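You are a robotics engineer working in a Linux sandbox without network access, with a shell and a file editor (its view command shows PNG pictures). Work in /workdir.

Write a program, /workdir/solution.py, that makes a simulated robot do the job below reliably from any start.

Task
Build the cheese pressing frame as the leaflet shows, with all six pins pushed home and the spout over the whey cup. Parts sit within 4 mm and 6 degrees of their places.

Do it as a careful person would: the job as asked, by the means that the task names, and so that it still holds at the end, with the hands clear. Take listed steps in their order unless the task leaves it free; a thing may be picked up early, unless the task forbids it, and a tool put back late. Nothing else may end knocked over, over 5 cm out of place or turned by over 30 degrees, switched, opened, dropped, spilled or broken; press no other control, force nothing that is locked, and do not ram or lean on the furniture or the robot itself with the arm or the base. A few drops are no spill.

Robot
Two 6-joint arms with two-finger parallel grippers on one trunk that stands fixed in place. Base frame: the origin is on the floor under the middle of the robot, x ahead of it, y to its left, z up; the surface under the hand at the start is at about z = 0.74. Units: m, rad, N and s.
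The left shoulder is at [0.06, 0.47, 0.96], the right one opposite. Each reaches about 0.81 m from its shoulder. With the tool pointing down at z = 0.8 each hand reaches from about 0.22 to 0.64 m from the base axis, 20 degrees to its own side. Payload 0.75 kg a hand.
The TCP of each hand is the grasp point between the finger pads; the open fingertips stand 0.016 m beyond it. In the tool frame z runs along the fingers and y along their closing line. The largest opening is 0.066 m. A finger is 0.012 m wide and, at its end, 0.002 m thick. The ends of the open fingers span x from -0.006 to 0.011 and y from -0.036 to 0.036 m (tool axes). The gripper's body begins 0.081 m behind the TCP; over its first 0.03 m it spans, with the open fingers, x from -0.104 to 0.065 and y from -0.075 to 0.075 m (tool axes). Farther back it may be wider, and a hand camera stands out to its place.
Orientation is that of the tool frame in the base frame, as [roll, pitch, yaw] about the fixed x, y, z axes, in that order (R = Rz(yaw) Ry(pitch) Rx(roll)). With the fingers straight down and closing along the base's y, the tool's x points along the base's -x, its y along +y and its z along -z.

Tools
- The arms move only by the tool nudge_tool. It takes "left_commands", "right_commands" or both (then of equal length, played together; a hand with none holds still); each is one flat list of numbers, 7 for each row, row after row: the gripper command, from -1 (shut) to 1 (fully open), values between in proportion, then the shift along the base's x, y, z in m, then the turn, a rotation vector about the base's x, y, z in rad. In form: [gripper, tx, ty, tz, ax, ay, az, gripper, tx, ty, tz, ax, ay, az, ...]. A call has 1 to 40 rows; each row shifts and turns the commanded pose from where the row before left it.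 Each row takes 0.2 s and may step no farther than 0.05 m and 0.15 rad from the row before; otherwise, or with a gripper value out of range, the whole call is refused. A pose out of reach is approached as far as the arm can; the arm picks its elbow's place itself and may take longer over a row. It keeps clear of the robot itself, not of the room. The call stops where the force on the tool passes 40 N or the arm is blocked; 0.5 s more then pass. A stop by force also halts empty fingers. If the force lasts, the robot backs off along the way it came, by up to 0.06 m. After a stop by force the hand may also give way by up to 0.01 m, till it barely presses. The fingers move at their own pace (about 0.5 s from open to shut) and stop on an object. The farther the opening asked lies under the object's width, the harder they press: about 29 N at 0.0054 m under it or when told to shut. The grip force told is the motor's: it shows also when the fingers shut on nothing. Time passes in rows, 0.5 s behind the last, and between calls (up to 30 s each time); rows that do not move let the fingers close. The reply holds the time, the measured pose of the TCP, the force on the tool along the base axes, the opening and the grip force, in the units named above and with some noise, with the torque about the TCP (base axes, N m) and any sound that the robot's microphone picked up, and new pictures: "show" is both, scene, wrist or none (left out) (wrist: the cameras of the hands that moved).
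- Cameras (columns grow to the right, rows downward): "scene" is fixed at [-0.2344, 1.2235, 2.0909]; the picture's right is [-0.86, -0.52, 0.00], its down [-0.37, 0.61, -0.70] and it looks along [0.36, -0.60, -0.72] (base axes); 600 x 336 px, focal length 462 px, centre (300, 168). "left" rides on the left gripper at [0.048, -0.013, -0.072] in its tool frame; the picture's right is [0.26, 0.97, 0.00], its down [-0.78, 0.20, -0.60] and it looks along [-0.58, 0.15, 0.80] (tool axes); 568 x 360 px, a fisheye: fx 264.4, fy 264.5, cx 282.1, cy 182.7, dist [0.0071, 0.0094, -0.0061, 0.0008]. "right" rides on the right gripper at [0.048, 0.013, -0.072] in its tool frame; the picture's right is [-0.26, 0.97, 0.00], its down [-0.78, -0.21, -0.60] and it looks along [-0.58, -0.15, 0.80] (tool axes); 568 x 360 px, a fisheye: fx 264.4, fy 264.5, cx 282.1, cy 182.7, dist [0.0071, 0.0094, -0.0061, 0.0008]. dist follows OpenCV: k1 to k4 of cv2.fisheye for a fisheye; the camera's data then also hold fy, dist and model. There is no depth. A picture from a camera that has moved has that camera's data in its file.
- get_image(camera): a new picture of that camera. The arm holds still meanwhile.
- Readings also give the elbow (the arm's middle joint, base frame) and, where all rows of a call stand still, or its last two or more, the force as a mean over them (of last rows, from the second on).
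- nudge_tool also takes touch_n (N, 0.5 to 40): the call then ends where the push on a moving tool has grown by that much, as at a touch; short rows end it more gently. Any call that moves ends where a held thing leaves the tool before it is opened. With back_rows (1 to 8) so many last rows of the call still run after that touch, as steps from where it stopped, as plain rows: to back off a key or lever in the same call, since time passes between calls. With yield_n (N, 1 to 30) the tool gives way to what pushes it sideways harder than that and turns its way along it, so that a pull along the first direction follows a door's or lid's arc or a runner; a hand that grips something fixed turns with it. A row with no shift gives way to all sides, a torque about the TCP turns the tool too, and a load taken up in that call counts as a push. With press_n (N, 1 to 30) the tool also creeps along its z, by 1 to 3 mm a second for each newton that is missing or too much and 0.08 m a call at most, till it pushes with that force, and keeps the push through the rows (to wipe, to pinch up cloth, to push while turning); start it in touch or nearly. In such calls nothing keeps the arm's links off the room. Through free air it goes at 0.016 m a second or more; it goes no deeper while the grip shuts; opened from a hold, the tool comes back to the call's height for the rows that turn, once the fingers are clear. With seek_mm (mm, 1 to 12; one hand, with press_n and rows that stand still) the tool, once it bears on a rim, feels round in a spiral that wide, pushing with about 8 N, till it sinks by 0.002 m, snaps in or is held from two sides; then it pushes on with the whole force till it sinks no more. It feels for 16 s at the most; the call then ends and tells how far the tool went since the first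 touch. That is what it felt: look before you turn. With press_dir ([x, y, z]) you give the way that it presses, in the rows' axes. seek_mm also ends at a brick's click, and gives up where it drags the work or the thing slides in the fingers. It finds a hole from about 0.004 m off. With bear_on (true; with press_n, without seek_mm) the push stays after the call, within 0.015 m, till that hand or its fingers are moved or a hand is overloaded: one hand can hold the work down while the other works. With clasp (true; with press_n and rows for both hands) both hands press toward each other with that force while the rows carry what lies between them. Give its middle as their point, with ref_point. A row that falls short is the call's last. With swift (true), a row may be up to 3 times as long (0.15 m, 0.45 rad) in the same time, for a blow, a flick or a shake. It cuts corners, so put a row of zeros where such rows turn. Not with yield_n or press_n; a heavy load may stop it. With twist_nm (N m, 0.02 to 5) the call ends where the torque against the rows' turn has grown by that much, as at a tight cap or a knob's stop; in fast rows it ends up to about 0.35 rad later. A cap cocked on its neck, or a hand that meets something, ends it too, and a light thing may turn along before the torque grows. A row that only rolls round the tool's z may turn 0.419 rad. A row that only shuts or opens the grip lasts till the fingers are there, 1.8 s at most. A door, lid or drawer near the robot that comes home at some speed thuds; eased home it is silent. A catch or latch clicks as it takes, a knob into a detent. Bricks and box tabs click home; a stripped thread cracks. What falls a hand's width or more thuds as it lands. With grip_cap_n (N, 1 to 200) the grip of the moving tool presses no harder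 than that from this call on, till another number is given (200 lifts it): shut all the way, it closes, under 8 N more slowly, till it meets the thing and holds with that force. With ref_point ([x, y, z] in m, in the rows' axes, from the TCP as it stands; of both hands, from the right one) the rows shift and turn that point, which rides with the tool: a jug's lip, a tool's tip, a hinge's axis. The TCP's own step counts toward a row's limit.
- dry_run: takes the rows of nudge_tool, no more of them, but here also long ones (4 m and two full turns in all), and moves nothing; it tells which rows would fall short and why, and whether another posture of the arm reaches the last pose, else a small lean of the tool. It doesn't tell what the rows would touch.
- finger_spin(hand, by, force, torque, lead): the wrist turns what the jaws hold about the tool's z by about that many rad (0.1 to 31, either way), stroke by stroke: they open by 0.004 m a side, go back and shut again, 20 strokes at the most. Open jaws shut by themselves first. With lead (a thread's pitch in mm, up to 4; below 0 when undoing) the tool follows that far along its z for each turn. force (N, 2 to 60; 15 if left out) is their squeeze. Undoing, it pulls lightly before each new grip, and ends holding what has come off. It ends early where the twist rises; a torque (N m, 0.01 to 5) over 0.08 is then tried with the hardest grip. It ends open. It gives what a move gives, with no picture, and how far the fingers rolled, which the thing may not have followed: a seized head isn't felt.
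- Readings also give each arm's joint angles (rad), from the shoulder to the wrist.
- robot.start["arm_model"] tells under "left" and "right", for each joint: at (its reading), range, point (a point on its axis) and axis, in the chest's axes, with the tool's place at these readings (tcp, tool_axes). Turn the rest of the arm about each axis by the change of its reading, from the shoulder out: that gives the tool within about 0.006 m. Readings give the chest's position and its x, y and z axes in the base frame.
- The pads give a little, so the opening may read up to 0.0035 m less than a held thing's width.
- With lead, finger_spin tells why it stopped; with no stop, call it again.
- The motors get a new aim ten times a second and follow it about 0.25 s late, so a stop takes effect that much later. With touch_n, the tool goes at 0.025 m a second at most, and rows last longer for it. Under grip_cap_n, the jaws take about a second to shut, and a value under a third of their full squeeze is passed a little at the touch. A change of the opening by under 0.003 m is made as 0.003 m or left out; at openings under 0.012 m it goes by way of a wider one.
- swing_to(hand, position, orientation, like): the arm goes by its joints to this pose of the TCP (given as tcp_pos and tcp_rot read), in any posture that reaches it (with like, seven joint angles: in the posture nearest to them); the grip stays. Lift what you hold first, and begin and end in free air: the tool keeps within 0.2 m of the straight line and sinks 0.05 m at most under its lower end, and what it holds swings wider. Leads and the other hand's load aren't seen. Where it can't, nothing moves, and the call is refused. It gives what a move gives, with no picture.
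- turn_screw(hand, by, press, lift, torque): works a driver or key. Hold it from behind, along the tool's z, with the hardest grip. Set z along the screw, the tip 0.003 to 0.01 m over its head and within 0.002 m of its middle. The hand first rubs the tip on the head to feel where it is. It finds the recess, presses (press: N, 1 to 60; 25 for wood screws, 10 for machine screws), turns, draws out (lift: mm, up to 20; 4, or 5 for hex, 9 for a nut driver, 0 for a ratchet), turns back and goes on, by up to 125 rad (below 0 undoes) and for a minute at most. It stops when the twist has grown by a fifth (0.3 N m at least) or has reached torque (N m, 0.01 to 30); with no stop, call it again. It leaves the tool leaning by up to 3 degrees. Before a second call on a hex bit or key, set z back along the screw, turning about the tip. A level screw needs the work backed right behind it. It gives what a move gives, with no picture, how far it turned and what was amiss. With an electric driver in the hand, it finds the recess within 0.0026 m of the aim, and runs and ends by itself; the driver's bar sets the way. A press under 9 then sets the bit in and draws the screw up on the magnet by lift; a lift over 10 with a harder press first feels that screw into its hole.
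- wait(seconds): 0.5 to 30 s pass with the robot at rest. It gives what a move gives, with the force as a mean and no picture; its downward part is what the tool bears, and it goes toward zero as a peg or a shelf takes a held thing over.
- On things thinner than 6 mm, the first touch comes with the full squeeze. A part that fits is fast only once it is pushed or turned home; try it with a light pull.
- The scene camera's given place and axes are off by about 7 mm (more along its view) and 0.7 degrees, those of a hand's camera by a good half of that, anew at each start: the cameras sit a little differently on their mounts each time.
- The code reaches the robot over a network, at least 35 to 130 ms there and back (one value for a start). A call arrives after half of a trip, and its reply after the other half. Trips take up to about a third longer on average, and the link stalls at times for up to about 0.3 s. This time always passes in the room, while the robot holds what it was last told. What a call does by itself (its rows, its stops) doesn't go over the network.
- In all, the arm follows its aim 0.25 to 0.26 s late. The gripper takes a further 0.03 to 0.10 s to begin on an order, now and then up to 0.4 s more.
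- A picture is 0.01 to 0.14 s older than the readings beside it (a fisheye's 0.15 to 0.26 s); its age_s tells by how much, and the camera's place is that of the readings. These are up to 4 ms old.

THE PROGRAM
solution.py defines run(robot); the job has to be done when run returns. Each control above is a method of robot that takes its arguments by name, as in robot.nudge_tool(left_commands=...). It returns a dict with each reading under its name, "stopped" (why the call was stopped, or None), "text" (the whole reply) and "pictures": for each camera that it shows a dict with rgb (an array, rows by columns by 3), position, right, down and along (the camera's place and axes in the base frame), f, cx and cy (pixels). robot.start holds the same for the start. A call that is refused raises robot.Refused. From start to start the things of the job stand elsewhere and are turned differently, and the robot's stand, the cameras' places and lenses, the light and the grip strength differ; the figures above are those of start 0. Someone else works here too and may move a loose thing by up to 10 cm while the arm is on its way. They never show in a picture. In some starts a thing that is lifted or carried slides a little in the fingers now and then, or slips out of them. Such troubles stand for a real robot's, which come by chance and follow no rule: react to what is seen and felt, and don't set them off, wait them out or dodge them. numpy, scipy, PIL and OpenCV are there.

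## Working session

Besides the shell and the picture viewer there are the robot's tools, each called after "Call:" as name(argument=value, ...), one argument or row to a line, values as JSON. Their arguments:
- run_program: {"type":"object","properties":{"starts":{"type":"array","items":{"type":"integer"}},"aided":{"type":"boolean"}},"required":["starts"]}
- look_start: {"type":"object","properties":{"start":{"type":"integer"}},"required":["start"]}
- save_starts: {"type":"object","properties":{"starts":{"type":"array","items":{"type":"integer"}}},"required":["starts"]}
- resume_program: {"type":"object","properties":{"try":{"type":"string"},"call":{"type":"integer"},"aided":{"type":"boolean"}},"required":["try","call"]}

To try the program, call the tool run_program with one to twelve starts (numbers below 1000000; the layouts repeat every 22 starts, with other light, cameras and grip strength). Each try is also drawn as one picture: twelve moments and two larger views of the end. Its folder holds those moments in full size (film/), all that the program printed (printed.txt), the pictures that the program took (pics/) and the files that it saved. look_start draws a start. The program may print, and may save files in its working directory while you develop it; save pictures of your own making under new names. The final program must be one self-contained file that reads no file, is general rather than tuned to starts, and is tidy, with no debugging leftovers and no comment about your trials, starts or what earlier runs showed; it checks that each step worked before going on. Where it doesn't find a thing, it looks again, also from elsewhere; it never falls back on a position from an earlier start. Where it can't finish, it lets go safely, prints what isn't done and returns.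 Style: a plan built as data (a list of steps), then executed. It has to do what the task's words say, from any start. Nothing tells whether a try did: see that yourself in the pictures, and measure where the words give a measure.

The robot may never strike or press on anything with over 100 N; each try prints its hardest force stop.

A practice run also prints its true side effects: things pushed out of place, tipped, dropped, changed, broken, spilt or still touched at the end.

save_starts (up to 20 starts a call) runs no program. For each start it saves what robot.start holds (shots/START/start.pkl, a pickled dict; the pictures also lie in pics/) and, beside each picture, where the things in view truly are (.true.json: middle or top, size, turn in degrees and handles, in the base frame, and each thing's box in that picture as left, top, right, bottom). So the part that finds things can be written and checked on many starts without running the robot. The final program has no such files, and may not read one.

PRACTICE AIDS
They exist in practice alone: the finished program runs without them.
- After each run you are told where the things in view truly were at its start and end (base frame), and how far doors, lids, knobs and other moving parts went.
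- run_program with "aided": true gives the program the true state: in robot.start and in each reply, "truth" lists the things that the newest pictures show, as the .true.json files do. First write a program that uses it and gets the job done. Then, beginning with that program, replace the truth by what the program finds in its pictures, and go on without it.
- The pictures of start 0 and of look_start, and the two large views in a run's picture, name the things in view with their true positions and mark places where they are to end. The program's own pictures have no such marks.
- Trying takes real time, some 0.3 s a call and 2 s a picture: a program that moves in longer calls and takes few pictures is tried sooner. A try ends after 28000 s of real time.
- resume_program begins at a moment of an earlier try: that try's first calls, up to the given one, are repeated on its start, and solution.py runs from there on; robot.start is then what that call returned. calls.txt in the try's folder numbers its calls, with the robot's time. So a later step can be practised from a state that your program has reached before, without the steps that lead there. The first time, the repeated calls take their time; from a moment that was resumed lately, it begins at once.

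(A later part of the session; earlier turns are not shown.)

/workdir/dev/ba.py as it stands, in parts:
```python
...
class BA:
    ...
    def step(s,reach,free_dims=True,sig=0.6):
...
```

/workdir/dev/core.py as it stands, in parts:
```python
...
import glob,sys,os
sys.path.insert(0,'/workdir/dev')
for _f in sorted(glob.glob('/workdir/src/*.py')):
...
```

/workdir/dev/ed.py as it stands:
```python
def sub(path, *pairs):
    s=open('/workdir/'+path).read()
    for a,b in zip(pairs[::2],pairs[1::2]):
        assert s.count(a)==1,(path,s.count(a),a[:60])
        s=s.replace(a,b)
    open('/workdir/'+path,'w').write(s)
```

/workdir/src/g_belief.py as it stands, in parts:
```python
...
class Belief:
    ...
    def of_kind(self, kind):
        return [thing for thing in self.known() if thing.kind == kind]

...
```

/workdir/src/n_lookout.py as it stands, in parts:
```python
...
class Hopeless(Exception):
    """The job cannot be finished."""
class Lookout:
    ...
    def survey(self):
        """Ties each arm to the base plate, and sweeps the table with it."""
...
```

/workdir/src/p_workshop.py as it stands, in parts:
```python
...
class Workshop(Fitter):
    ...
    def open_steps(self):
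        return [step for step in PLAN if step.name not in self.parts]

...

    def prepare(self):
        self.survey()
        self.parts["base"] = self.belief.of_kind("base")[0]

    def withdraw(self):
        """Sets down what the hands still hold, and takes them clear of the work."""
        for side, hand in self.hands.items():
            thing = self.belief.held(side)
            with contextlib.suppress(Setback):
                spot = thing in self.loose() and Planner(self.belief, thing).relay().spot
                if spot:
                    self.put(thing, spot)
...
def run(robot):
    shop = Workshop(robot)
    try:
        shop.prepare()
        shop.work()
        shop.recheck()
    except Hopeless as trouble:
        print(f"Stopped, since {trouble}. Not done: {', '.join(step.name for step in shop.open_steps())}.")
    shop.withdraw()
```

```bash
cd /workdir && cat src/o_fitter.py
```

```text
# ---------------------------------------------------------------- handling parts

class Fitter(Lookout):
    """The skills that take a part, set it down and fit it."""

    SQUEEZE = {"cup": 14}
    LIFTING_REACH = {"large weight": 0.63, "middling weight": 0.68}
    HOLE_SEARCH = [(0, 0), (1, 0), (0, 1), (0, -1), (-1, 0), (0, 0)]
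    SLOT_SEARCH = [(back, 0) for back in (0, 1, 0, 1, -1, 2, 0, 1, -2, 3, 0, -1)]

    def __init__(self, robot):
        super().__init__(robot)
        self.parts = {}     # what is in its place, by name

    def poses(self):
        """Where each part is, or will be once it is fitted."""
        poses = {name: self.belief.pose(thing) for name, thing in self.parts.items()}
        for step in PLAN:
            if step.name not in poses:
                poses[step.name] = seat_of(step, poses).pose
        return poses

    def seat(self, step, height=0.0, anchor=None):
        return seat_of(step, self.poses(), tuple(self.parts.values()), height, anchor)

    def sight(self, side, thing):
        """Looks at a loose thing, which has to be about where it was thought to be."""
        before = thing.pose
        self.belief.loosen(thing, spread([0.7 * MM, 0.7 * MM, 0.2 * MM], [0.2 * DEG, 0.2 * DEG, 1 * DEG]))
        shown = self.look(side).get(thing)
        moved = farthest(thing.shape, before, thing.pose)
        if shown is False and not thing.fitted or moved > 8 * MM:
            thing.lost = shown is False and (thing.lost or moved < 2 * MM)
            raise Setback(f"the {thing.kind} is not where it was")
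        return shown

    def holding(self, thing):
        gap = self.belief.limbs[thing.holder].gap
        return max(thing.grip.width - 4.5 * MM, 1 * MM) < gap < thing.grip.width + (7 if thing.grip.makeshift else 3) * MM

    def check_grip(self, thing):
        if not self.holding(thing):
            raise Setback(f"the jaws stand at {self.belief.limbs[thing.holder].gap / MM:.1f} mm on the {thing.kind}")

    def take(self, thing, pick):
        """Grips a part."""
        belief, hand, grip = self.belief, self.use(pick.side), pick.grip

        def grasp():
            return thing.pose @ pick.symmetry @ grip.tool

        hand.travel_to(backed(grasp(), BACK_OFF))
        roomy = Scene(belief, hand.side).room(hand.limb.joints + hand.limb.offsets, MAX_GAP)[1] > 3 * MM
        if roomy and hand.opening < MAX_GAP:
            hand.jaws(MAX_GAP)
        shown = self.sight(hand.side, thing)
        hand.jaws(pick.gap)
        hand.glide(backed(grasp(), 22 * MM))
        if not (self.sight(hand.side, thing) or shown or thing.fitted):
            thing.lost = True
            raise Setback(f"the {thing.kind} does not show")
        hand.glide(backed(grasp(), 12 * MM))
        for goal in backed(grasp(), 5 * MM), grasp(), grasp():
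            if np.linalg.norm(hand.miss(goal, carry(goal, grip.pad))) > (1.2 if grip.makeshift else 1.8) * MM:
                hand.steer(goal, carry(goal, grip.pad), goal[:3, 2])
        hand.jaws(0.0, grip_cap_n=self.SQUEEZE.get(thing.kind, 200))
        thing.pose, fitted = thing.pose @ pick.symmetry, thing.fitted
        belief.attach(thing, hand.side, grip)
        thing.misses = () if self.holding(thing) else (*thing.misses, pick)
        if thing.misses:
            thing.fitted = fitted
            self.let_go(thing, KINDS[thing.kind].doubt(4 * MM), pick.gap)
            if len(thing.misses) > 1:
                self.find_anew(thing)
            raise Setback(f"the jaws have not caught the {thing.kind}")

    def drag(self, thing):
        """Slides a heavy part nearer and lets go of it, if the arm is stretched out too far to lift it. Returns whether it has."""
        hand, place = self.hands[thing.holder], self.belief.pose(thing)[:3, 3]
        far = np.linalg.norm((place - hand.limb.chain.shoulder)[:2]) > self.LIFTING_REACH.get(thing.kind, np.inf)
        dragged = far and place[2] < TABLE + 0.05 and hand.pull_in()
        if dragged:
            self.leave(thing)
        return dragged

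    def draw(self, thing, berth):
        """Draws a held part out of its berth."""
        hand = self.hands[thing.holder]
        hand.glide(shifted(hand.limb.tool(), (berth.depth + STAND_OFF) * berth.way))
        self.check_grip(thing)

    def watch(self, thing, slip=1.0, side=None):
        """Looks how a part sits in the fingers now, with the same hand unless a side is given."""
        tool = self.belief.limbs[thing.holder].tool()
        back = leverage(carry(tool, thing.grip.pad), self.belief.pose(thing)[:3, 3])
        swinging = spread(0, (0, 0, 2.5 * DEG * (thing.kind == "dish")), self.belief.pose(thing)[:3, :3])
        sliding = back @ (spread(np.array([1, 0.15, 1]) * MM, np.array([0.3, 2, 0.3]) * DEG, tool[:3, :3]) + swinging) @ back.T
        self.belief.loosen(thing, slip ** 2 * sliding)
        return self.look(side or thing.holder, slacks={thing: 36 * sliding}).get(thing)

    def tool_for(self, thing, pose):
        return pose @ inverse(thing.pose)

    def hold_for(self, thing, berth):
        """How the arm can serve a berth with a part as it sits in the jaws, if it can."""
        grip = replace(thing.grip, tool=inverse(thing.pose))
        return holds(Scene(self.belief, thing.holder, alone=True), thing.kind, berth, [grip], False).get(grip)

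    def bring(self, thing, berth):
        """Carries a held part to where it stands off from a berth."""
        hand = self.use(thing.holder)
        for _ in range(3):
            hold = self.hold_for(thing, berth)
            if hold is None:
                raise Setback(f"the {thing.kind} cannot be placed as it is held")
            before = thing.pose = thing.pose @ inverse(hold.symmetry)
            hand.travel_to(self.tool_for(thing, shifted(berth.pose, (berth.depth + STAND_OFF) * berth.way)))
            self.check_grip(thing)
            if not self.watch(thing, 2.0):
                self.flatten(thing)
                raise Setback(f"the {thing.kind} does not sit in the jaws as it should")
            if farthest(thing.shape, before, thing.pose) < 6 * MM:
                return

    def let_go(self, thing, cov, opening=None):
        hand = self.hands[thing.holder]
        self.belief.detach(thing, cov)
        hand.jaws(opening or opening_for(thing.grip.width))
        hand.back_off(BACK_OFF)
        return hand

    def put(self, thing, spot):
        """Sets a held part down on the table."""
        hand = self.hands[thing.holder]
        self.bring(thing, spot)
        hand.glide(self.tool_for(thing, shifted(spot.pose, 8 * MM * EZ)))
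        bodies = Body(thing.shape, self.belief.pose(thing)), self.belief.hand_bodies(hand.side)[0]
        lowest = min(carry(body.pose, body.shape.skeleton)[:, 2].min() for body in bodies)
        hand.push(shifted(hand.limb.tool(), (TABLE - lowest) * EZ), -0.7 * EZ)
        self.leave(thing)

    def flatten(self, thing):
        """Sets down a part that has swung far in the jaws. The hand comes down in an arc round its heavy end, which the table holds."""
        hand, thing.pose, thing.grip = self.use(thing.holder), inverse(thing.grip.tool), replace(thing.grip, makeshift=True)
        spot = Planner(self.belief, thing).relay().spot
        hold = spot and self.hold_for(thing, spot)
        if not hold:
            return
        pose = spot.pose @ hold.symmetry
        tool = self.tool_for(thing, pose)
        pad = carry(tool, thing.grip.pad)
        way = unit((carry(pose, thing.shape.ball[0]) - pad) * (1, 1, 0))
        length = ((carry(pose, thing.shape.skeleton) - pad) @ way).max()
        arc = [shifted(tool, length * (1 - np.cos(angle)) * way + max(TABLE + length * np.sin(angle) - pad[2], 2 * MM) * EZ)
               for angle in np.linspace(90, 0, 16) * DEG]
        hand.travel_to(shifted(arc[0], STAND_OFF * EZ))
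        with contextlib.suppress(Setback):
            for goal in arc:
                hand.glide(goal, 3 * MM)
                if hand.miss(goal, carry(goal, thing.grip.pad))[2] < -9 * MM:
                    break
        thing.lost = thing.fallen = True
        self.leave(thing)

    def leave(self, thing):
        """Lets go of a part that stands on the table."""
        hand = self.hands[thing.holder]
        hand.relax()
        self.let_go(thing, KINDS[thing.kind].doubt(2 * MM) + spread(1 * MM, 1 * DEG))
        self.look(hand.side)

    def height(self, thing, step, mouth=None):
        """How far a part stands out from its seat: on the whole, or at one mouth."""
        seat, tips = self.seat(step), np.array([one.tip for one in step.mouths if mouth in (None, one)]) * MM
        return ((carry(self.belief.pose(thing), tips) - carry(seat.pose, tips)) @ seat.way).mean()

    def line(self, thing, step, mouth, aside=np.zeros(3)):
        """For any height, the tool's pose that holds a part in line with a mouth, and where the part's tip is then."""
        def at(height):
            pose = shifted(self.seat(step, height, mouth).pose, aside)
            return self.tool_for(thing, pose), carry(pose, np.array(mouth.tip) * MM)

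        return at

    def enter(self, thing, step, mouth):
        """Lines a part up with a mouth and starts it in. Where it meets the rim, it tries a little to each side, against its slip first."""
        hand, depth, way, gripped = self.hands[thing.holder], mouth.depth * MM, self.seat(step).way, thing.pose
        pin, lever, bar = (thing.kind == kind for kind in ("pin", "lever", "guide bar"))
        over, inside = depth + (4 if pin else 3) * MM, max(depth - (15 if pin else 8) * MM, -1 * MM)
        enough, outer, slip = min(inside + 4 * MM, (depth + inside) / 2), step.mouths[0].depth * MM, np.zeros(3)
        for attempt, (back, aside) in enumerate(self.SLOT_SEARCH if lever else self.HOLE_SEARCH):
            line = self.line(thing, step, mouth, (aside * np.cross(way, slip) - back * slip) * (2 if pin else 0.5 if lever else 0.9) * MM)
            ready = line(over)[0]
            if bar and mouth is step.mouths[0]:     # it hides the posts until it is held aside
                hand.glide(shifted(ready, np.array([-45, 0, 14]) * MM))
                self.unsettle()
                self.watch(thing)
            run_up = hand.run_up(ready, 12 * MM * way) if mouth is step.mouths[0] else min(10 * MM, (outer - over) / 4) * way
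            hand.glide(shifted(ready, run_up), 4 * MM)
            self.watch(thing, 1.0 if attempt else 0.5)
            if step.helped:
                self.steady(self.parts["lever"])
            hand.close_in(*line(over), way, (0.45, 0.55, 1), (0.9 if pin else 0.65) * MM)
            if lever or bar:        # they would turn in the jaws at a firm push
                hand.dip(line, way, enough - 1.5 * MM)
            elif hand.slide(line, way, inside, 4 if pin else 2.5, pin) > enough and attempt and depth > 10 * MM and not pin:
                hand.relax()
                hand.seek(-way, 8)
            if not pin:
                self.watch(thing)
            height = self.height(thing, step, mouth)
            if height < enough:
                return
            if not attempt:
                slip = unit(-hand.miss(*line(height)) * (EX if lever else 1))
            hand.relax()
            self.unsettle()
            if abs(step_to(gripped, thing.pose)[4]) > 12 * DEG:
                break
        hand.glide(shifted(hand.limb.tool(), (outer + STAND_OFF - height) * way))
        thing.grip = replace(thing.grip, makeshift=True)
        raise Setback(f"the {thing.kind} does not go in")

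    def hold_up(self, lever):
        """Takes the tipped lever in the right hand and raises it, while the left hand's camera looks on."""
        planner, grips, raised = Planner(self.belief, lever), {"right": steadying_grips()}, replace(self.seat(RAISED), depth=-20 * MM)
        pick = cheapest(planner.serve(replace(raised, pose=lever.pose), True, grips), planner.serve(raised, False, grips))[1]
        if pick is None:
            raise Setback("the right hand cannot get at the lever")
        self.take(lever, pick)
        self.watch(lever)
        self.inspect("left", carry(raised.pose, [0, 0.05, 0.01]), 0.2, 20, axis=FRONT)
        self.steady(lever)

    def steady(self, lever):
        """Brings the hole of the lever that is held up in line with the post's, as the left hand's camera sees it."""
        hand, line = self.hands["right"], self.line(lever, RAISED, RAISED.mouths[-1])
        with contextlib.suppress(Setback):
            for slack in (1, 1, 1.2, 1.4, 1.7, 2.2):
                miss, droop = hand.miss(*line(0)), step_to(hand.limb.tool(), line(0)[0])[3]
                if abs(miss[1]) < slack * MM and -1.3 * slack * MM < miss[2] < 3 * MM and droop > -2 * DEG:
                    return
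                if abs(droop) > 1 * DEG:
                    hand.push(line(2 * MM)[0], -0.1 * EZ)
                hand.close_in(*line(-1 * MM), EX, (), 0.7 * MM)
                self.watch(lever, 1.0, "left")
        self.lower(lever, TIPPED)
        raise Setback("the lever does not line up with the post")

    def lower(self, lever, step):
        """Lets the lever down, and lets go of it. The step tells how it should lie then."""
        with contextlib.suppress(Setback):
            self.hands["right"].push(self.tool_for(lever, self.seat(step, 2 * MM).pose), -0.1 * EZ)
        self.release(lever, step)

    def unsettle(self):
        """The parts have some play in their seats, and may have shifted at a touch."""
        for part in self.parts.values():
            if part.kind != "base":
                sinking = 1.5 * MM if part.kind == "peg" or "weight" in part.kind else 0.1 * MM
                self.belief.loosen(part, spread([0.3 * MM, 0.3 * MM, sinking], 0.5 * DEG))

    def engaged(self, thing, step):
        """Whether a part is well inside its outer mouth."""
        height, mouth = self.height(thing, step), step.mouths[0]
        tip, seat = np.mean([one.tip for one in step.mouths], 0) * MM, self.seat(step, height)
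        aside = np.cross(carry(self.belief.pose(thing), tip) - carry(seat.pose, tip), seat.way)
        return -8 * MM < height < (mouth.depth - 6) * MM and mouth.depth > 10 and np.linalg.norm(aside) < 5 * MM

    def fit(self, thing, step):
        """Brings a held part into its seat, mouth by mouth."""
        hand, seat = self.hands[thing.holder], self.seat(step)
        if self.engaged(thing, step):
            pose = self.belief.pose(thing)
            thing.pose = thing.pose @ max(GRIPS[thing.kind][1], key=lambda turned: np.sum((pose @ turned * seat.pose)[:3, :3]))
        else:
            self.bring(thing, seat)
        pin = thing.kind == "pin"
        for mouth, following in zip(step.mouths, step.mouths[1:] + (None,)):
            if self.height(thing, step, mouth) > mouth.depth * MM - 3 * MM:
                self.enter(thing, step, mouth)
            goal = (following.depth + 20 if following else 0.5 if pin else -1) * MM
            if self.height(thing, step) > goal + 2.5 * MM:
                hand.slide(self.line(thing, step, mouth), seat.way, goal, 7, pin, 1.2 * MM)

    def release(self, thing, step):
        """Lets go of a part in its seat."""
        self.parts.pop(step.name, None)
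        self.hands[thing.holder].relax()
        if thing.kind != "pin":
            self.watch(thing)
        height = max(self.height(thing, step), 0) * (thing.kind == "pin")
        hand = self.let_go(thing, np.zeros((6, 6)))
        self.unsettle()
        thing.fitted = True
        self.finish(hand, thing, step, height)

    def finish(self, hand, thing, step, height, pokes=((1.2, 3), (2.2, 5), (3, 8))):
        """Makes sure that a part is in its seat. A pin that stands out by more than a limit (mm) is poked with the force beside it."""
        sure = self.review(hand, thing, step, height)
        for limit, force in pokes:
            if thing.kind == "pin" and self.engaged(thing, step) and (not sure or self.height(thing, step) > limit * MM):
                self.review(self.poke(thing, step, force), thing, step, 1 * MM)
                sure = True
        if self.flaw(thing, step) > 1:
            raise Setback(f"the {thing.kind} is not in its place")
        self.parts[step.name] = thing

    def poke(self, thing, step, force):
        """Pushes a pin home by its knob, with the fingers shut."""
        seat, out = self.seat(step), max(self.height(thing, step), 0)
        end = carry(seat.pose, KNOB_END)
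        side, home = prod(self.belief, thing, end, seat, out + 14 * MM)
        if side is None:
            raise Setback("no fingertip can get at the pin")
        hand = self.use(side)

        def line(height):
            return shifted(home, height * seat.way), end + height * seat.way

        hand.jaws(0.0)
        hand.travel_to(line(out + 14 * MM)[0])
        self.look(side)
        hand.close_in(*line(out + 4 * MM), seat.way, (0.6, 1), 1.5 * MM)
        for push in np.linspace(1, force, 4):
            hand.push(line(out - 1 * MM)[0], -push * seat.way)
            out = max(-hand.miss(*line(0)) @ seat.way, -3 * MM)
        hand.relax()
        hand.steer(*line(10 * MM), seat.way)
        hand.back_off(40 * MM)
        hand.jaws(0.5 * MAX_GAP)
        self.unsettle()
        return hand

    def flaw(self, thing, step):
        """How far a part is from its seat, as a share of what will do. If it seems too deep, its mate lies lower than was thought."""
        deep = np.clip(self.height(thing, step), -5 * MM, 0) * (len(step.mouths) == 1)
        seat, centre = self.seat(step, deep).pose @ (SAG if thing.kind == "pin" else np.eye(4)), thing.shape.ball[0]
        angle = turn_of(thing.pose[:3, :3] @ seat[:3, :3].T)
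        if len(GRIPS[thing.kind][1]) > 2:
            angle = np.cross(angle, seat[:3, 0 if thing.kind == "pin" else 2])
        shift = np.linalg.norm(carry(thing.pose, centre) - carry(seat, centre))
        return max(shift / (3.5 * MM), np.linalg.norm(angle) / ((7 if thing.kind == "pin" else 4) * DEG))

    def outlook(self, hand, thing, count):
        """The side, direction and leeway (degrees) of the view that best shows whether a part is in its seat, after so many others."""
        if thing.kind == "lever":
            return self.nearer(thing.pose[:3, 3] + 0.1 * EY), FRONT, 20
        if thing.kind == "pin":
            return hand.side, unit(EZ - 0.7 * hand.limb.chain.sign * EY - 0.45 * count * EX), 18
        if thing.kind in (*ROLLED, "peg"):
            return hand.side, FRONT, 35
        return hand.side, EZ, 25 if thing.kind == "dish" else 55

    def review(self, hand, thing, step, height):
        """Looks at a part that should stand out from its seat by about a height.

        If it is not there, it is looked for where it was let go of, and then on the table.
        """
        seat, tried, (pin, dish, lever) = self.seat(step, height), [], (thing.kind == kind for kind in ("pin", "dish", "lever"))
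        pose, left, mate = seat.pose @ (SAG if pin else np.eye(4)), thing.pose, self.parts[step.mouths[0].mate]
        axes, target = np.column_stack([*across(seat.way), seat.way]), carry(pose, SPOUT if dish else thing.shape.ball[0])
        doubt = spread(np.array([0.6, 0.6, 2]) * MM, np.array([1.5, 1.5, 6 if dish else 1.5]) * DEG, axes)
        self.belief.tie(thing, mate, pose, doubt + lever * spread((0, 2 * MM, 0), (5 * DEG, 0, 0)))
        slack, anew = spread(np.array([2, 2, 8]) * MM, 4 * DEG, axes), pin or dish or lever
        shown = None if anew else self.look(hand.side, slacks={thing: slack}).get(thing)
        for count in range(2 + anew):
            if not shown or not pin and 1 < self.flaw(thing, step) < 2:
                side, axis, within = self.outlook(hand, thing, count)
                seen = self.inspect(side, target, 0.15 + thing.shape.ball[1], within, tried, axis, slacks={thing: (1 + count) * slack})
                if not shown and seen.get(thing) is not None:
                    shown = seen[thing]
        gone = shown is False or not (shown or pin)
        if gone and farthest(thing.shape, left, pose) > 4 * MM:
            self.belief.tie(thing, mate, left, doubt)
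            if self.study(thing.shape, left, slacks={thing: 2 * slack}).get(thing):
                return True
            self.belief.tie(thing, mate, pose, doubt)
        if gone:
            if self.find_anew(thing):
                raise Setback(f"the {thing.kind} has dropped out of its place")
            print(f"{step.name}: it does not show clearly in its place, and lies nowhere else")
        return shown
```

```bash
cd /workdir && cat > /tmp/e2.py <<'EOF'
import sys; sys.path.insert(0,'/workdir/dev')
from ed import sub
sub('src/p_workshop.py', '''    def prepare(self):
        self.survey()
        self.parts["base"] = self.belief.of_kind("base")[0]
''', '''    def prepare(self):
        """Finds the base plate and the parts."""
        for _ in range(3):
            try:
                self.survey()
                self.parts["base"] = self.belief.of_kind("base")[0]
                return
            except Setback as setback:
                print(f"while looking round: {setback}")
        raise Hopeless("the arms cannot look round the table")
''', '''    except Hopeless as trouble:
        print(f"Stopped, since {trouble}. Not done: {', '.join(step.name for step in shop.open_steps())}.")
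''', '''    except (Hopeless, robot.Refused) as trouble:
        print(f"Stopped: {trouble}. Not done: {', '.join(step.name for step in shop.open_steps()) or 'the last check of the pins'}.")
''')
EOF
python /tmp/e2.py; cat dev/tail.py dev/build.py; cat dev/tr.sh
```

```text
# ======== development wrapper
import pickle, time, zlib, base64, traceback, io, copy
np.set_printoptions(precision=1, suppress=True, linewidth=200)
LOG = []; CK = {}; STATE = dict(calls=0, depth=0, rt=0.0, pics=0)
def say(*a): LOG.append(dict(kind='say', call=STATE['calls'], text=' ' * STATE['depth'] + ' '.join(map(str, a))))
class Spy:
    def __init__(s, robot): s.robot = robot; s.start = robot.start; s.Refused = robot.Refused
    def __getattr__(s, name):
        f = getattr(s.robot, name)
        def g(**kw):
            t = time.time(); r = f(**kw); STATE['rt'] += time.time() - t; STATE['calls'] += 1
            e = dict(kind=name, rt=time.time() - t, call=STATE['calls'], kw=kw, r={k: v for k, v in r.items() if k not in ('pictures',) and (k != 'text' or r.get('stopped') or len(kw) > 1)})
            if name == 'get_image':
                p = dict(r['pictures'][kw['camera']]); p['rgb'] = cv2.imencode('.png', np.ascontiguousarray(p['rgb']))[1]; e['pic'] = p; STATE['pics'] += 1
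            LOG.append(e); return r
        return g
def pack(shop):
    b = shop.belief
    d = dict(cov=b.cov, limbs={s: {k: v for k, v in vars(l).items() if k != 'chain'} for s, l in b.limbs.items()},
             things=[{**vars(t), 'grip': t.grip and vars(t.grip), 'misses': ()} for t in b.things], seen=np.packbits(b.table.seen), bare=np.packbits(b.table.bare),
             hands={s: {k: v for k, v in vars(h).items() if k not in ('robot', 'belief', 'limb')} for s, h in shop.hands.items()},
             parts={k: b.things.index(t) for k, t in shop.parts.items()}, calls=STATE['calls'], fresh=1, top=b.table.top, beyond=b.table.beyond and b.table.beyond[0].pose)
    return zlib.compress(pickle.dumps(d))
def unpack(shop, blob):
    d = pickle.loads(zlib.decompress(blob)); b = shop.belief; b.cov = d['cov']
    for s in SIDES: vars(b.limbs[s]).update(d['limbs'][s]); vars(shop.hands[s]).update({k: v for k, v in d['hands'][s].items() if k != 'play' or d.get('fresh')})
    b.things = []
    for t in d['things']:
        x = Thing(t['kind'], t['pose'], t['slot']); vars(x).update(t); x.grip = t['grip'] and Grip(**t['grip']); b.things.append(x)
    for k in ('seen', 'bare'): setattr(b.table, k, np.unpackbits(d[k])[:b.table.seen.size].reshape(b.table.seen.shape).astype(bool))
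    if b.of_kind('base'): b.table.place_fixtures(b.of_kind('base')[0].pose[:3, 3]); b.table.outline(b.known()); b.table.top, b.table.beyond = (d['top'], [Body(SHAPES['neighbour'], d['beyond'])]) if d.get('top') is not None else (b.table.top, b.table.beyond)
    shop.parts = {k: b.things[i] for k, i in d['parts'].items()}; STATE['calls'] = d['calls']
def brief(x):
    if isinstance(x, Hand): return x.side
    if isinstance(x, (Thing, Step)): return x.kind
    if isinstance(x, Mouth): return '@' + x.mate
    if isinstance(x, Hold): return f'{x.side} c{x.cost:.1f}+{x.grip.cost:.1f} w{x.grip.width*1e3:.0f} gap{x.gap*1e3:.0f} z{np.round(x.grip.tool[:3,2]*100).astype(int)} x{np.round(x.grip.tool[:3,0]*100).astype(int)} at{np.round(x.grip.tool[:3,3]*1e3).astype(int)}' + ' MK' * x.grip.makeshift
    if isinstance(x, Berth): return str(x.pose[:3, 3] * 100)
    if isinstance(x, Move): return 'NO MOVE' if x.pick is None else f'move {x.thing.kind} {x.cost:.1f}' + (' via ' + brief(x.spot) if x.spot else '')
    if isinstance(x, dict): return ' '.join(t.kind.replace(' ', '')[:6] + '-' * (not v) for t, v in x.items() if v is not None)
    if isinstance(x, (float, np.floating)): return f'{x*1e3:.1f}m' if abs(x) < 0.1 else f'{x:.2f}'
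    if isinstance(x, np.ndarray): return str(x * 100) if x.shape == (3,) else ''
    if isinstance(x, (list, tuple)): return '(' + ' '.join(map(brief, x)) + ')' if isinstance(x, tuple) else ''
    return str(x)
def traced(cls, name, extra=None, pre=False):
    f = getattr(cls, name)
    def g(self, *a, **k):
        head = name + ' ' + ' '.join(map(brief, a if name in ('take', 'put', 'next_move', 'jaws') else a[2:3] if name == 'slide' else ()))
        if pre: say(head); head = '/' + name
        STATE['depth'] += 1
        try: r = f(self, *a, **k)
        except Exception as e:
            STATE['depth'] -= 1; say(head, '!!', repr(e)[:150]); raise
        STATE['depth'] -= 1
        if pre is None and STATE['depth'] > 1: return r
        if not pre or r is not None or extra: say(head, '->', brief(r), extra(self, *a) if extra else '')
        return r
    setattr(cls, name, g)
_look = Lookout.look
def look(self, side, *a, **k):
    b = self.belief; n = [t for t in b.things if not t.lost]; before = pack(self) if KEEP_LOOKS else None; held = b.held(side); h0 = held and held.pose; t0 = b.limbs[side].tool()
    r = _look(self, side, *a, **k)
    LOG.append(dict(kind='snap', call=STATE['calls'], side=side, before=before, camera=b.camera(side), tools={s: (l.tool(), l.gap) for s, l in b.limbs.items()},
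                    things=[(t.kind, b.pose(t), r.get(t), t.holder) for t in b.things if not t.lost]))
    say('look', side[0], sum(v is True for v in r.values()), *['-' + t.kind for t, v in r.items() if v is False], *([f'held:{r.get(held)}'] if held else []), *['NEW ' + t.kind for t in b.things if not t.lost and t not in n], *['LOST ' + t.kind for t in n if t.lost],
        'dtool', step_to(t0, b.limbs[side].tool())[:3] * 1e3, *(['dheld', step_to(h0, held.pose) * [1e3, 1e3, 1e3, 57, 57, 57]] if held else []))
    return r
Lookout.look = look
_drive = Hand.drive
def drive(self, rows, ways=None):
    e = dict(kind='drive', side=self.side, q0=self.limb.joints.copy(), centre0=self.bias.copy(), aim=self.aim.copy(), n=len(rows), ways=ways)
    _drive(self, rows, ways); e.update(q1=self.limb.joints.copy(), centre1=self.bias + e['aim'] - self.aim, bias=self.bias.copy(), call=STATE['calls']); LOG.append(e)
Hand.drive = drive
def lastF(s):
    r = next(e for e in LOG[::-1] if e['kind'] == 'nudge_tool')['r']; return f"F{np.array(r[s + '_wrist_force'])}"
def err(self, goal, point=None, *a):
    t = self.limb.tool(); point = goal[:3, 3] if not isinstance(point, np.ndarray) else point
    return f"err{leverage(goal[:3, 3], point) @ step_to(goal, t) * [1e3, 1e3, 1e3, 57, 57, 57]}"
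def seated(self, thing, step, *a):
    if thing.holder: return ''
    st = self.seat(step); c = thing.shape.ball[0]; d = step_to(st.pose, thing.pose)
    return f"off{(carry(thing.pose, c) - carry(st.pose, c)) * 1e3} rot{d[3:] * 57} h{self.height(thing, step) * 1e3:.1f}"
for _n in ('take', 'put', 'bring', 'survey', 'enter', 'flatten', 'gauge', 'find_anew'): traced(Workshop, _n, pre=True)
traced(Workshop, 'review', lambda s, h, t, st, *a: seated(s, t, st))
for _n in ('fit',): traced(Workshop, _n, pre=True)
for _n in ('next_move',): traced(Workshop, _n)
traced(Workshop, 'steady', pre=True); traced(Workshop, 'hold_up', pre=True); traced(Workshop, 'lower', pre=True); traced(Hand, 'slide'); traced(Workshop, 'poke', pre=True)
traced(Hand, 'push', lambda s, g, f: f'{np.linalg.norm(f):.1f}N ' + err(s, g))
traced(Hand, 'jaws', lambda s, *a: f'{s.limb.gap*1e3:.1f}')
for _n in ('steer', 'glide', 'travel_to'): traced(Hand, _n, err)
traced(Hand, 'escape', pre=True); traced(Hand, 'dip', pre=True)
traced(Hand, 'seek', lambda s, *a: ' '.join(l[:90] for l in LOG[-1]['r']['text'].split('\n') if 'touch' in l or 'stopped' in l))
_advance = Workshop.advance
class Until(Exception): pass
def advance(self, step):
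    if UNTIL in self.parts: raise Until
    CK[STATE['calls']] = pack(self); say('==== STEP', step.name, 'call', STATE['calls']); STEPLOG.append(f"{step.name.replace(' ', '')[:9]}@{STATE['calls']}")
    try: _advance(self, step); STATE['noway'] = 0
    except Setback as e:
        say('SETBACK', e); STATE['noway'] = STATE.get('noway', 0) + 1 if 'no way' in str(e) else 0
        if STATE['noway'] >= 2: print(step.name, e); raise Until
        raise
Workshop.advance = advance; STEPLOG = []
def run(robot):
    t0 = time.time(); spy = Spy(robot)
    if RESUME:
        pictures = dict(robot.start.get('pictures') or {})
        for s in SIDES: pictures[s] = dict(rgb=np.zeros((8, 8, 3)), f=1, cx=0, cy=0, position=[0, 0, 0], right=EX, down=EY, along=EZ)
        spy.start = {**START, 'pictures': pictures}
    LOG.append(dict(kind='start', start={k: v for k, v in spy.start.items() if k != 'pictures'}))
    shop = Workshop(spy)
    try:
        if RESUME: unpack(shop, base64.b64decode(RESUME))
        else: shop.prepare()
        try: shop.work(); CK[STATE['calls']] = pack(shop); say('==== RECHECK'); STEPLOG.append(f"recheck@{STATE['calls']}"); shop.recheck()
        except Hopeless as e: print('HOPELESS', e)
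        CK[STATE['calls']] = pack(shop); shop.withdraw()
    except Until: pass
    except Exception:
        print(traceback.format_exc()[-500:])
    CK[STATE['calls']] = pack(shop)
    print(f"calls {STATE['calls']} pics {STATE['pics']} real {time.time() - t0:.0f} s, in calls {STATE['rt']:.0f} s; {' '.join(STEPLOG)}")
    pickle.dump(dict(log=LOG, ck=CK), open('log.pkl', 'wb'))
    open('trace.txt', 'w').write(''.join(f"{e['call']} {e['text']}\n" for e in LOG if e['kind'] == 'say'))
Workshop.TRIES = 14
# usage: build.py final | build.py [until=NAME] [resume=RUN:CALL]
import sys,glob,pickle,base64,os
os.chdir('/workdir')
src=''.join(open(f).read() for f in sorted(glob.glob('src/*.py')))
o=dict(a.split('=') for a in sys.argv[1:] if '=' in a)
if 'final' not in sys.argv:
    blob=start=None
    if 'resume' in o:
        r,c=o['resume'].split(':'); d=pickle.load(open(glob.glob(f'runs/{r}*/log.pkl')[0],'rb')); ck=d['ck'].get(int(c)) or next(e['before'] for e in d['log'] if e['kind']=='snap' and e['call']==int(c)+1); blob=base64.b64encode(ck).decode()
        start={k:(v if not hasattr(v,'tolist') else v.tolist()) for k,v in d['log'][0]['start'].items() if k.startswith(('left_','right_','chest'))}
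    src+=f"\nRESUME={blob!r}\nSTART={start!r}\nUNTIL={o.get('until')!r}\nKEEP_LOOKS={o.get('keep','1')=='1'}\n"+open('dev/tail.py').read()
    if 'extra' in o: src+=open(o['extra']).read()
open('solution.py','w').write(src); compile(src,'solution.py','exec')
# tr.sh RUN [from] [to] : compact trace
awk -v a=${2:-0} -v b=${3:-99999} '$1>=a && $1<=b' /workdir/runs/$1*/trace.txt | grep -v -E "^[0-9]+ +(jaws [1-9]|bring $|fit $|enter $|poke $|/bring -> )" | sed -E 's/ -> None//; s/ +/ /g; s/\[ /[/g; s/ \]/]/g' | cut -c1-170
```

```bash
cd /workdir && grep -n -A10 "def prepare" src/p_workshop.py && tail -12 src/p_workshop.py && python dev/build.py && wc -l solution.py
```

```text
197:    def prepare(self):
198-        """Finds the base plate and the parts."""
199-        for _ in range(3):
200-            try:
201-                self.survey()
202-                self.parts["base"] = self.belief.of_kind("base")[0]
203-                return
204-            except Setback as setback:
205-                print(f"while looking round: {setback}")
206-        raise Hopeless("the arms cannot look round the table")
207-
                hand.park()


def run(robot):
    shop = Workshop(robot)
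    try:
        shop.prepare()
        shop.work()
        shop.recheck()
    except (Hopeless, robot.Refused) as trouble:
        print(f"Stopped: {trouble}. Not done: {', '.join(step.name for step in shop.open_steps()) or 'the last check of the pins'}.")
    shop.withdraw()
3237 solution.py
```

Call:
run_program(
  starts=[52,53],
  aided=false,
)

```text
start 52: the program ran to its end; ended at 1991 s after 1093 calls; force stops 0; side effects: none; picture: runs/073_start52/film.png
truly, at the start (base frame, m): tall post middle [0.603, 0.406, 0.753], turned 79.0 degrees; short post middle [0.439, 0.493, 0.753], turned 69.0 degrees; spouted dish middle [0.55, -0.128, 0.754], turned -78.0 degrees; baby cheese mould middle [0.295, -0.431, 0.77], turned -57.0 degrees; blue follower middle [0.401, -0.076, 0.755], turned -99.0 degrees; guide bar middle [0.331, 0.33, 0.749], turned -88.0 degrees; forked plunger middle [0.24, 0.393, 0.75], turned -100.0 degrees; press lever middle [0.53, 0.089, 0.751], turned 81.0 degrees; weight peg middle [0.274, -0.282, 0.788], turned 99.0 degrees; knobbed pin middle [0.264, 0.129, 0.748], turned 132.0 degrees; knobbed pin middle [0.345, -0.004, 0.757], turned -91.0 degrees; knobbed pin middle [0.34, 0.101, 0.756], turned -162.0 degrees; knobbed pin middle [0.24, -0.158, 0.748], turned 13.0 degrees; knobbed pin middle [0.373, -0.18, 0.748], turned -20.0 degrees; knobbed pin middle [0.411, -0.369, 0.748], turned -1.0 degrees; large iron weight middle [0.414, -0.177, 0.748], turned -89.0 degrees
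truly, at the end (base frame, m): tall post middle [0.43, 0.182, 0.859], turned 90.0 degrees; short post middle [0.43, 0.014, 0.838], turned 90.0 degrees; spouted dish middle [0.412, 0.101, 0.775], turned -92.0 degrees; baby cheese mould middle [0.431, 0.101, 0.794], turned 68.0 degrees; blue follower middle [0.431, 0.102, 0.821], turned -78.0 degrees; guide bar middle [0.431, 0.098, 0.885], turned 90.0 degrees; forked plunger middle [0.431, 0.097, 0.895], turned 89.0 degrees; press lever middle [0.432, 0.061, 0.937], turned -89.0 degrees; weight peg middle [0.433, -0.059, 0.967], turned 74.0 degrees; knobbed pin middle [0.421, 0.185, 0.783], turned 89.0 degrees; knobbed pin middle [0.428, 0.013, 0.902], turned -90.0 degrees; knobbed pin middle [0.43, 0.095, 0.939], turned -90.0 degrees; knobbed pin middle [0.422, 0.015, 0.782], turned -91.0 degrees; large iron weight middle [0.433, -0.058, 0.954], turned -120.0 degrees; middling iron weight middle [0.433, -0.059, 0.97], turned 4.0 degrees; small iron weight middle [0.433, -0.059, 0.986], turned 82.0 degrees
left socket pin: the pin is not where it was
middling weight: the middling weight is not in its place
middling weight: the jaws have not caught the middling weight
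calls 1093 pics 242 real 2106 s, in calls 1939 s; shortpost@52 tallpost@83 rightsock@118 leftsocke@153 leftsocke@158 cup@205 cup@227 dish@261 mould@301 follower@329 guidebar@362 rightbarp@433 leftbarpi@488 plunger@538 plunger@558 lever@592 lever@615 pivotpin@683 pivotpin@706 pivotpin@723 plungerpi@786 peg@839 largeweig@868 middlingw@900 middlingw@934 middlingw@946 smallweig@963 recheck@996

start 53: the program ran to its end; ended at 2153 s after 1145 calls; force stops 0; side effects: none; picture: runs/073_start53/film.png
truly, at the start (base frame, m): tall post middle [0.609, 0.481, 0.753], turned 91.0 degrees; short post middle [0.505, 0.423, 0.753], turned 55.0 degrees; spouted dish middle [0.554, 0.1, 0.754], turned 152.0 degrees; baby cheese mould middle [0.635, -0.192, 0.77], turned 103.0 degrees; blue follower middle [0.411, 0.043, 0.755], turned 24.0 degrees; guide bar middle [0.405, 0.633, 0.749], turned 101.0 degrees; forked plunger middle [0.308, 0.62, 0.75], turned -109.0 degrees; press lever middle [0.264, 0.252, 0.751], turned -82.0 degrees; weight peg middle [0.385, -0.31, 0.78], turned 160.0 degrees; knobbed pin middle [0.522, 0.232, 0.748], turned -29.0 degrees; knobbed pin middle [0.379, -0.24, 0.748], turned 148.0 degrees; knobbed pin middle [0.21, 0.012, 0.748], turned -135.0 degrees; knobbed pin middle [0.399, -0.122, 0.748], turned 122.0 degrees; knobbed pin middle [0.301, -0.104, 0.756], turned -22.0 degrees; knobbed pin middle [0.462, -0.15, 0.748], turned 3.0 degrees; large iron weight middle [0.302, -0.327, 0.748], turned -53.0 degrees
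truly, at the end (base frame, m): tall post middle [0.43, 0.283, 0.859], turned 90.0 degrees; short post middle [0.43, 0.114, 0.838], turned 90.0 degrees; spouted dish middle [0.412, 0.199, 0.775], turned -90.0 degrees; baby cheese mould middle [0.43, 0.199, 0.794], turned 142.0 degrees; blue follower middle [0.432, 0.2, 0.821], turned -149.0 degrees; guide bar middle [0.43, 0.197, 0.885], turned 90.0 degrees; forked plunger middle [0.431, 0.196, 0.895], turned 90.0 degrees; press lever middle [0.43, 0.162, 0.937], turned -90.0 degrees; weight peg middle [0.43, 0.043, 0.968], turned 117.0 degrees; knobbed pin middle [0.427, 0.113, 0.902], turned -90.0 degrees; knobbed pin middle [0.422, 0.285, 0.783], turned -92.0 degrees; knobbed pin middle [0.429, 0.196, 0.939], turned -89.0 degrees; knobbed pin middle [0.422, 0.115, 0.782], turned -88.0 degrees; large iron weight middle [0.43, 0.044, 0.954], turned -115.0 degrees; middling iron weight middle [0.43, 0.042, 0.97], turned 100.0 degrees; small iron weight middle [0.43, 0.042, 0.986], turned -59.0 degrees
dish: the jaws have not caught the dish
pivot pin: the pin is not in its place
pivot pin: the jaws have not caught the pin
pivot pin: the jaws have not caught the pin
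calls 1145 pics 257 real 2426 s, in calls 2255 s; shortpost@45 tallpost@78 rightsock@111 leftsocke@146 leftsocke@169 cup@210 dish@238 dish@253 dish@275 mould@311 mould@334 follower@364 guidebar@394 rightbarp@439 leftbarpi@494 leftbarpi@515 plunger@566 lever@609 lever@632 pivotpin@676 pivotpin@699 pivotpin@716 pivotpin@776 pivotpin@789 pivotpin@805 pivotpin@831 plungerpi@900 plungerpi@923 peg@957 largeweig@987 middlingw@1018 smallweig@1050 recheck@1081
```

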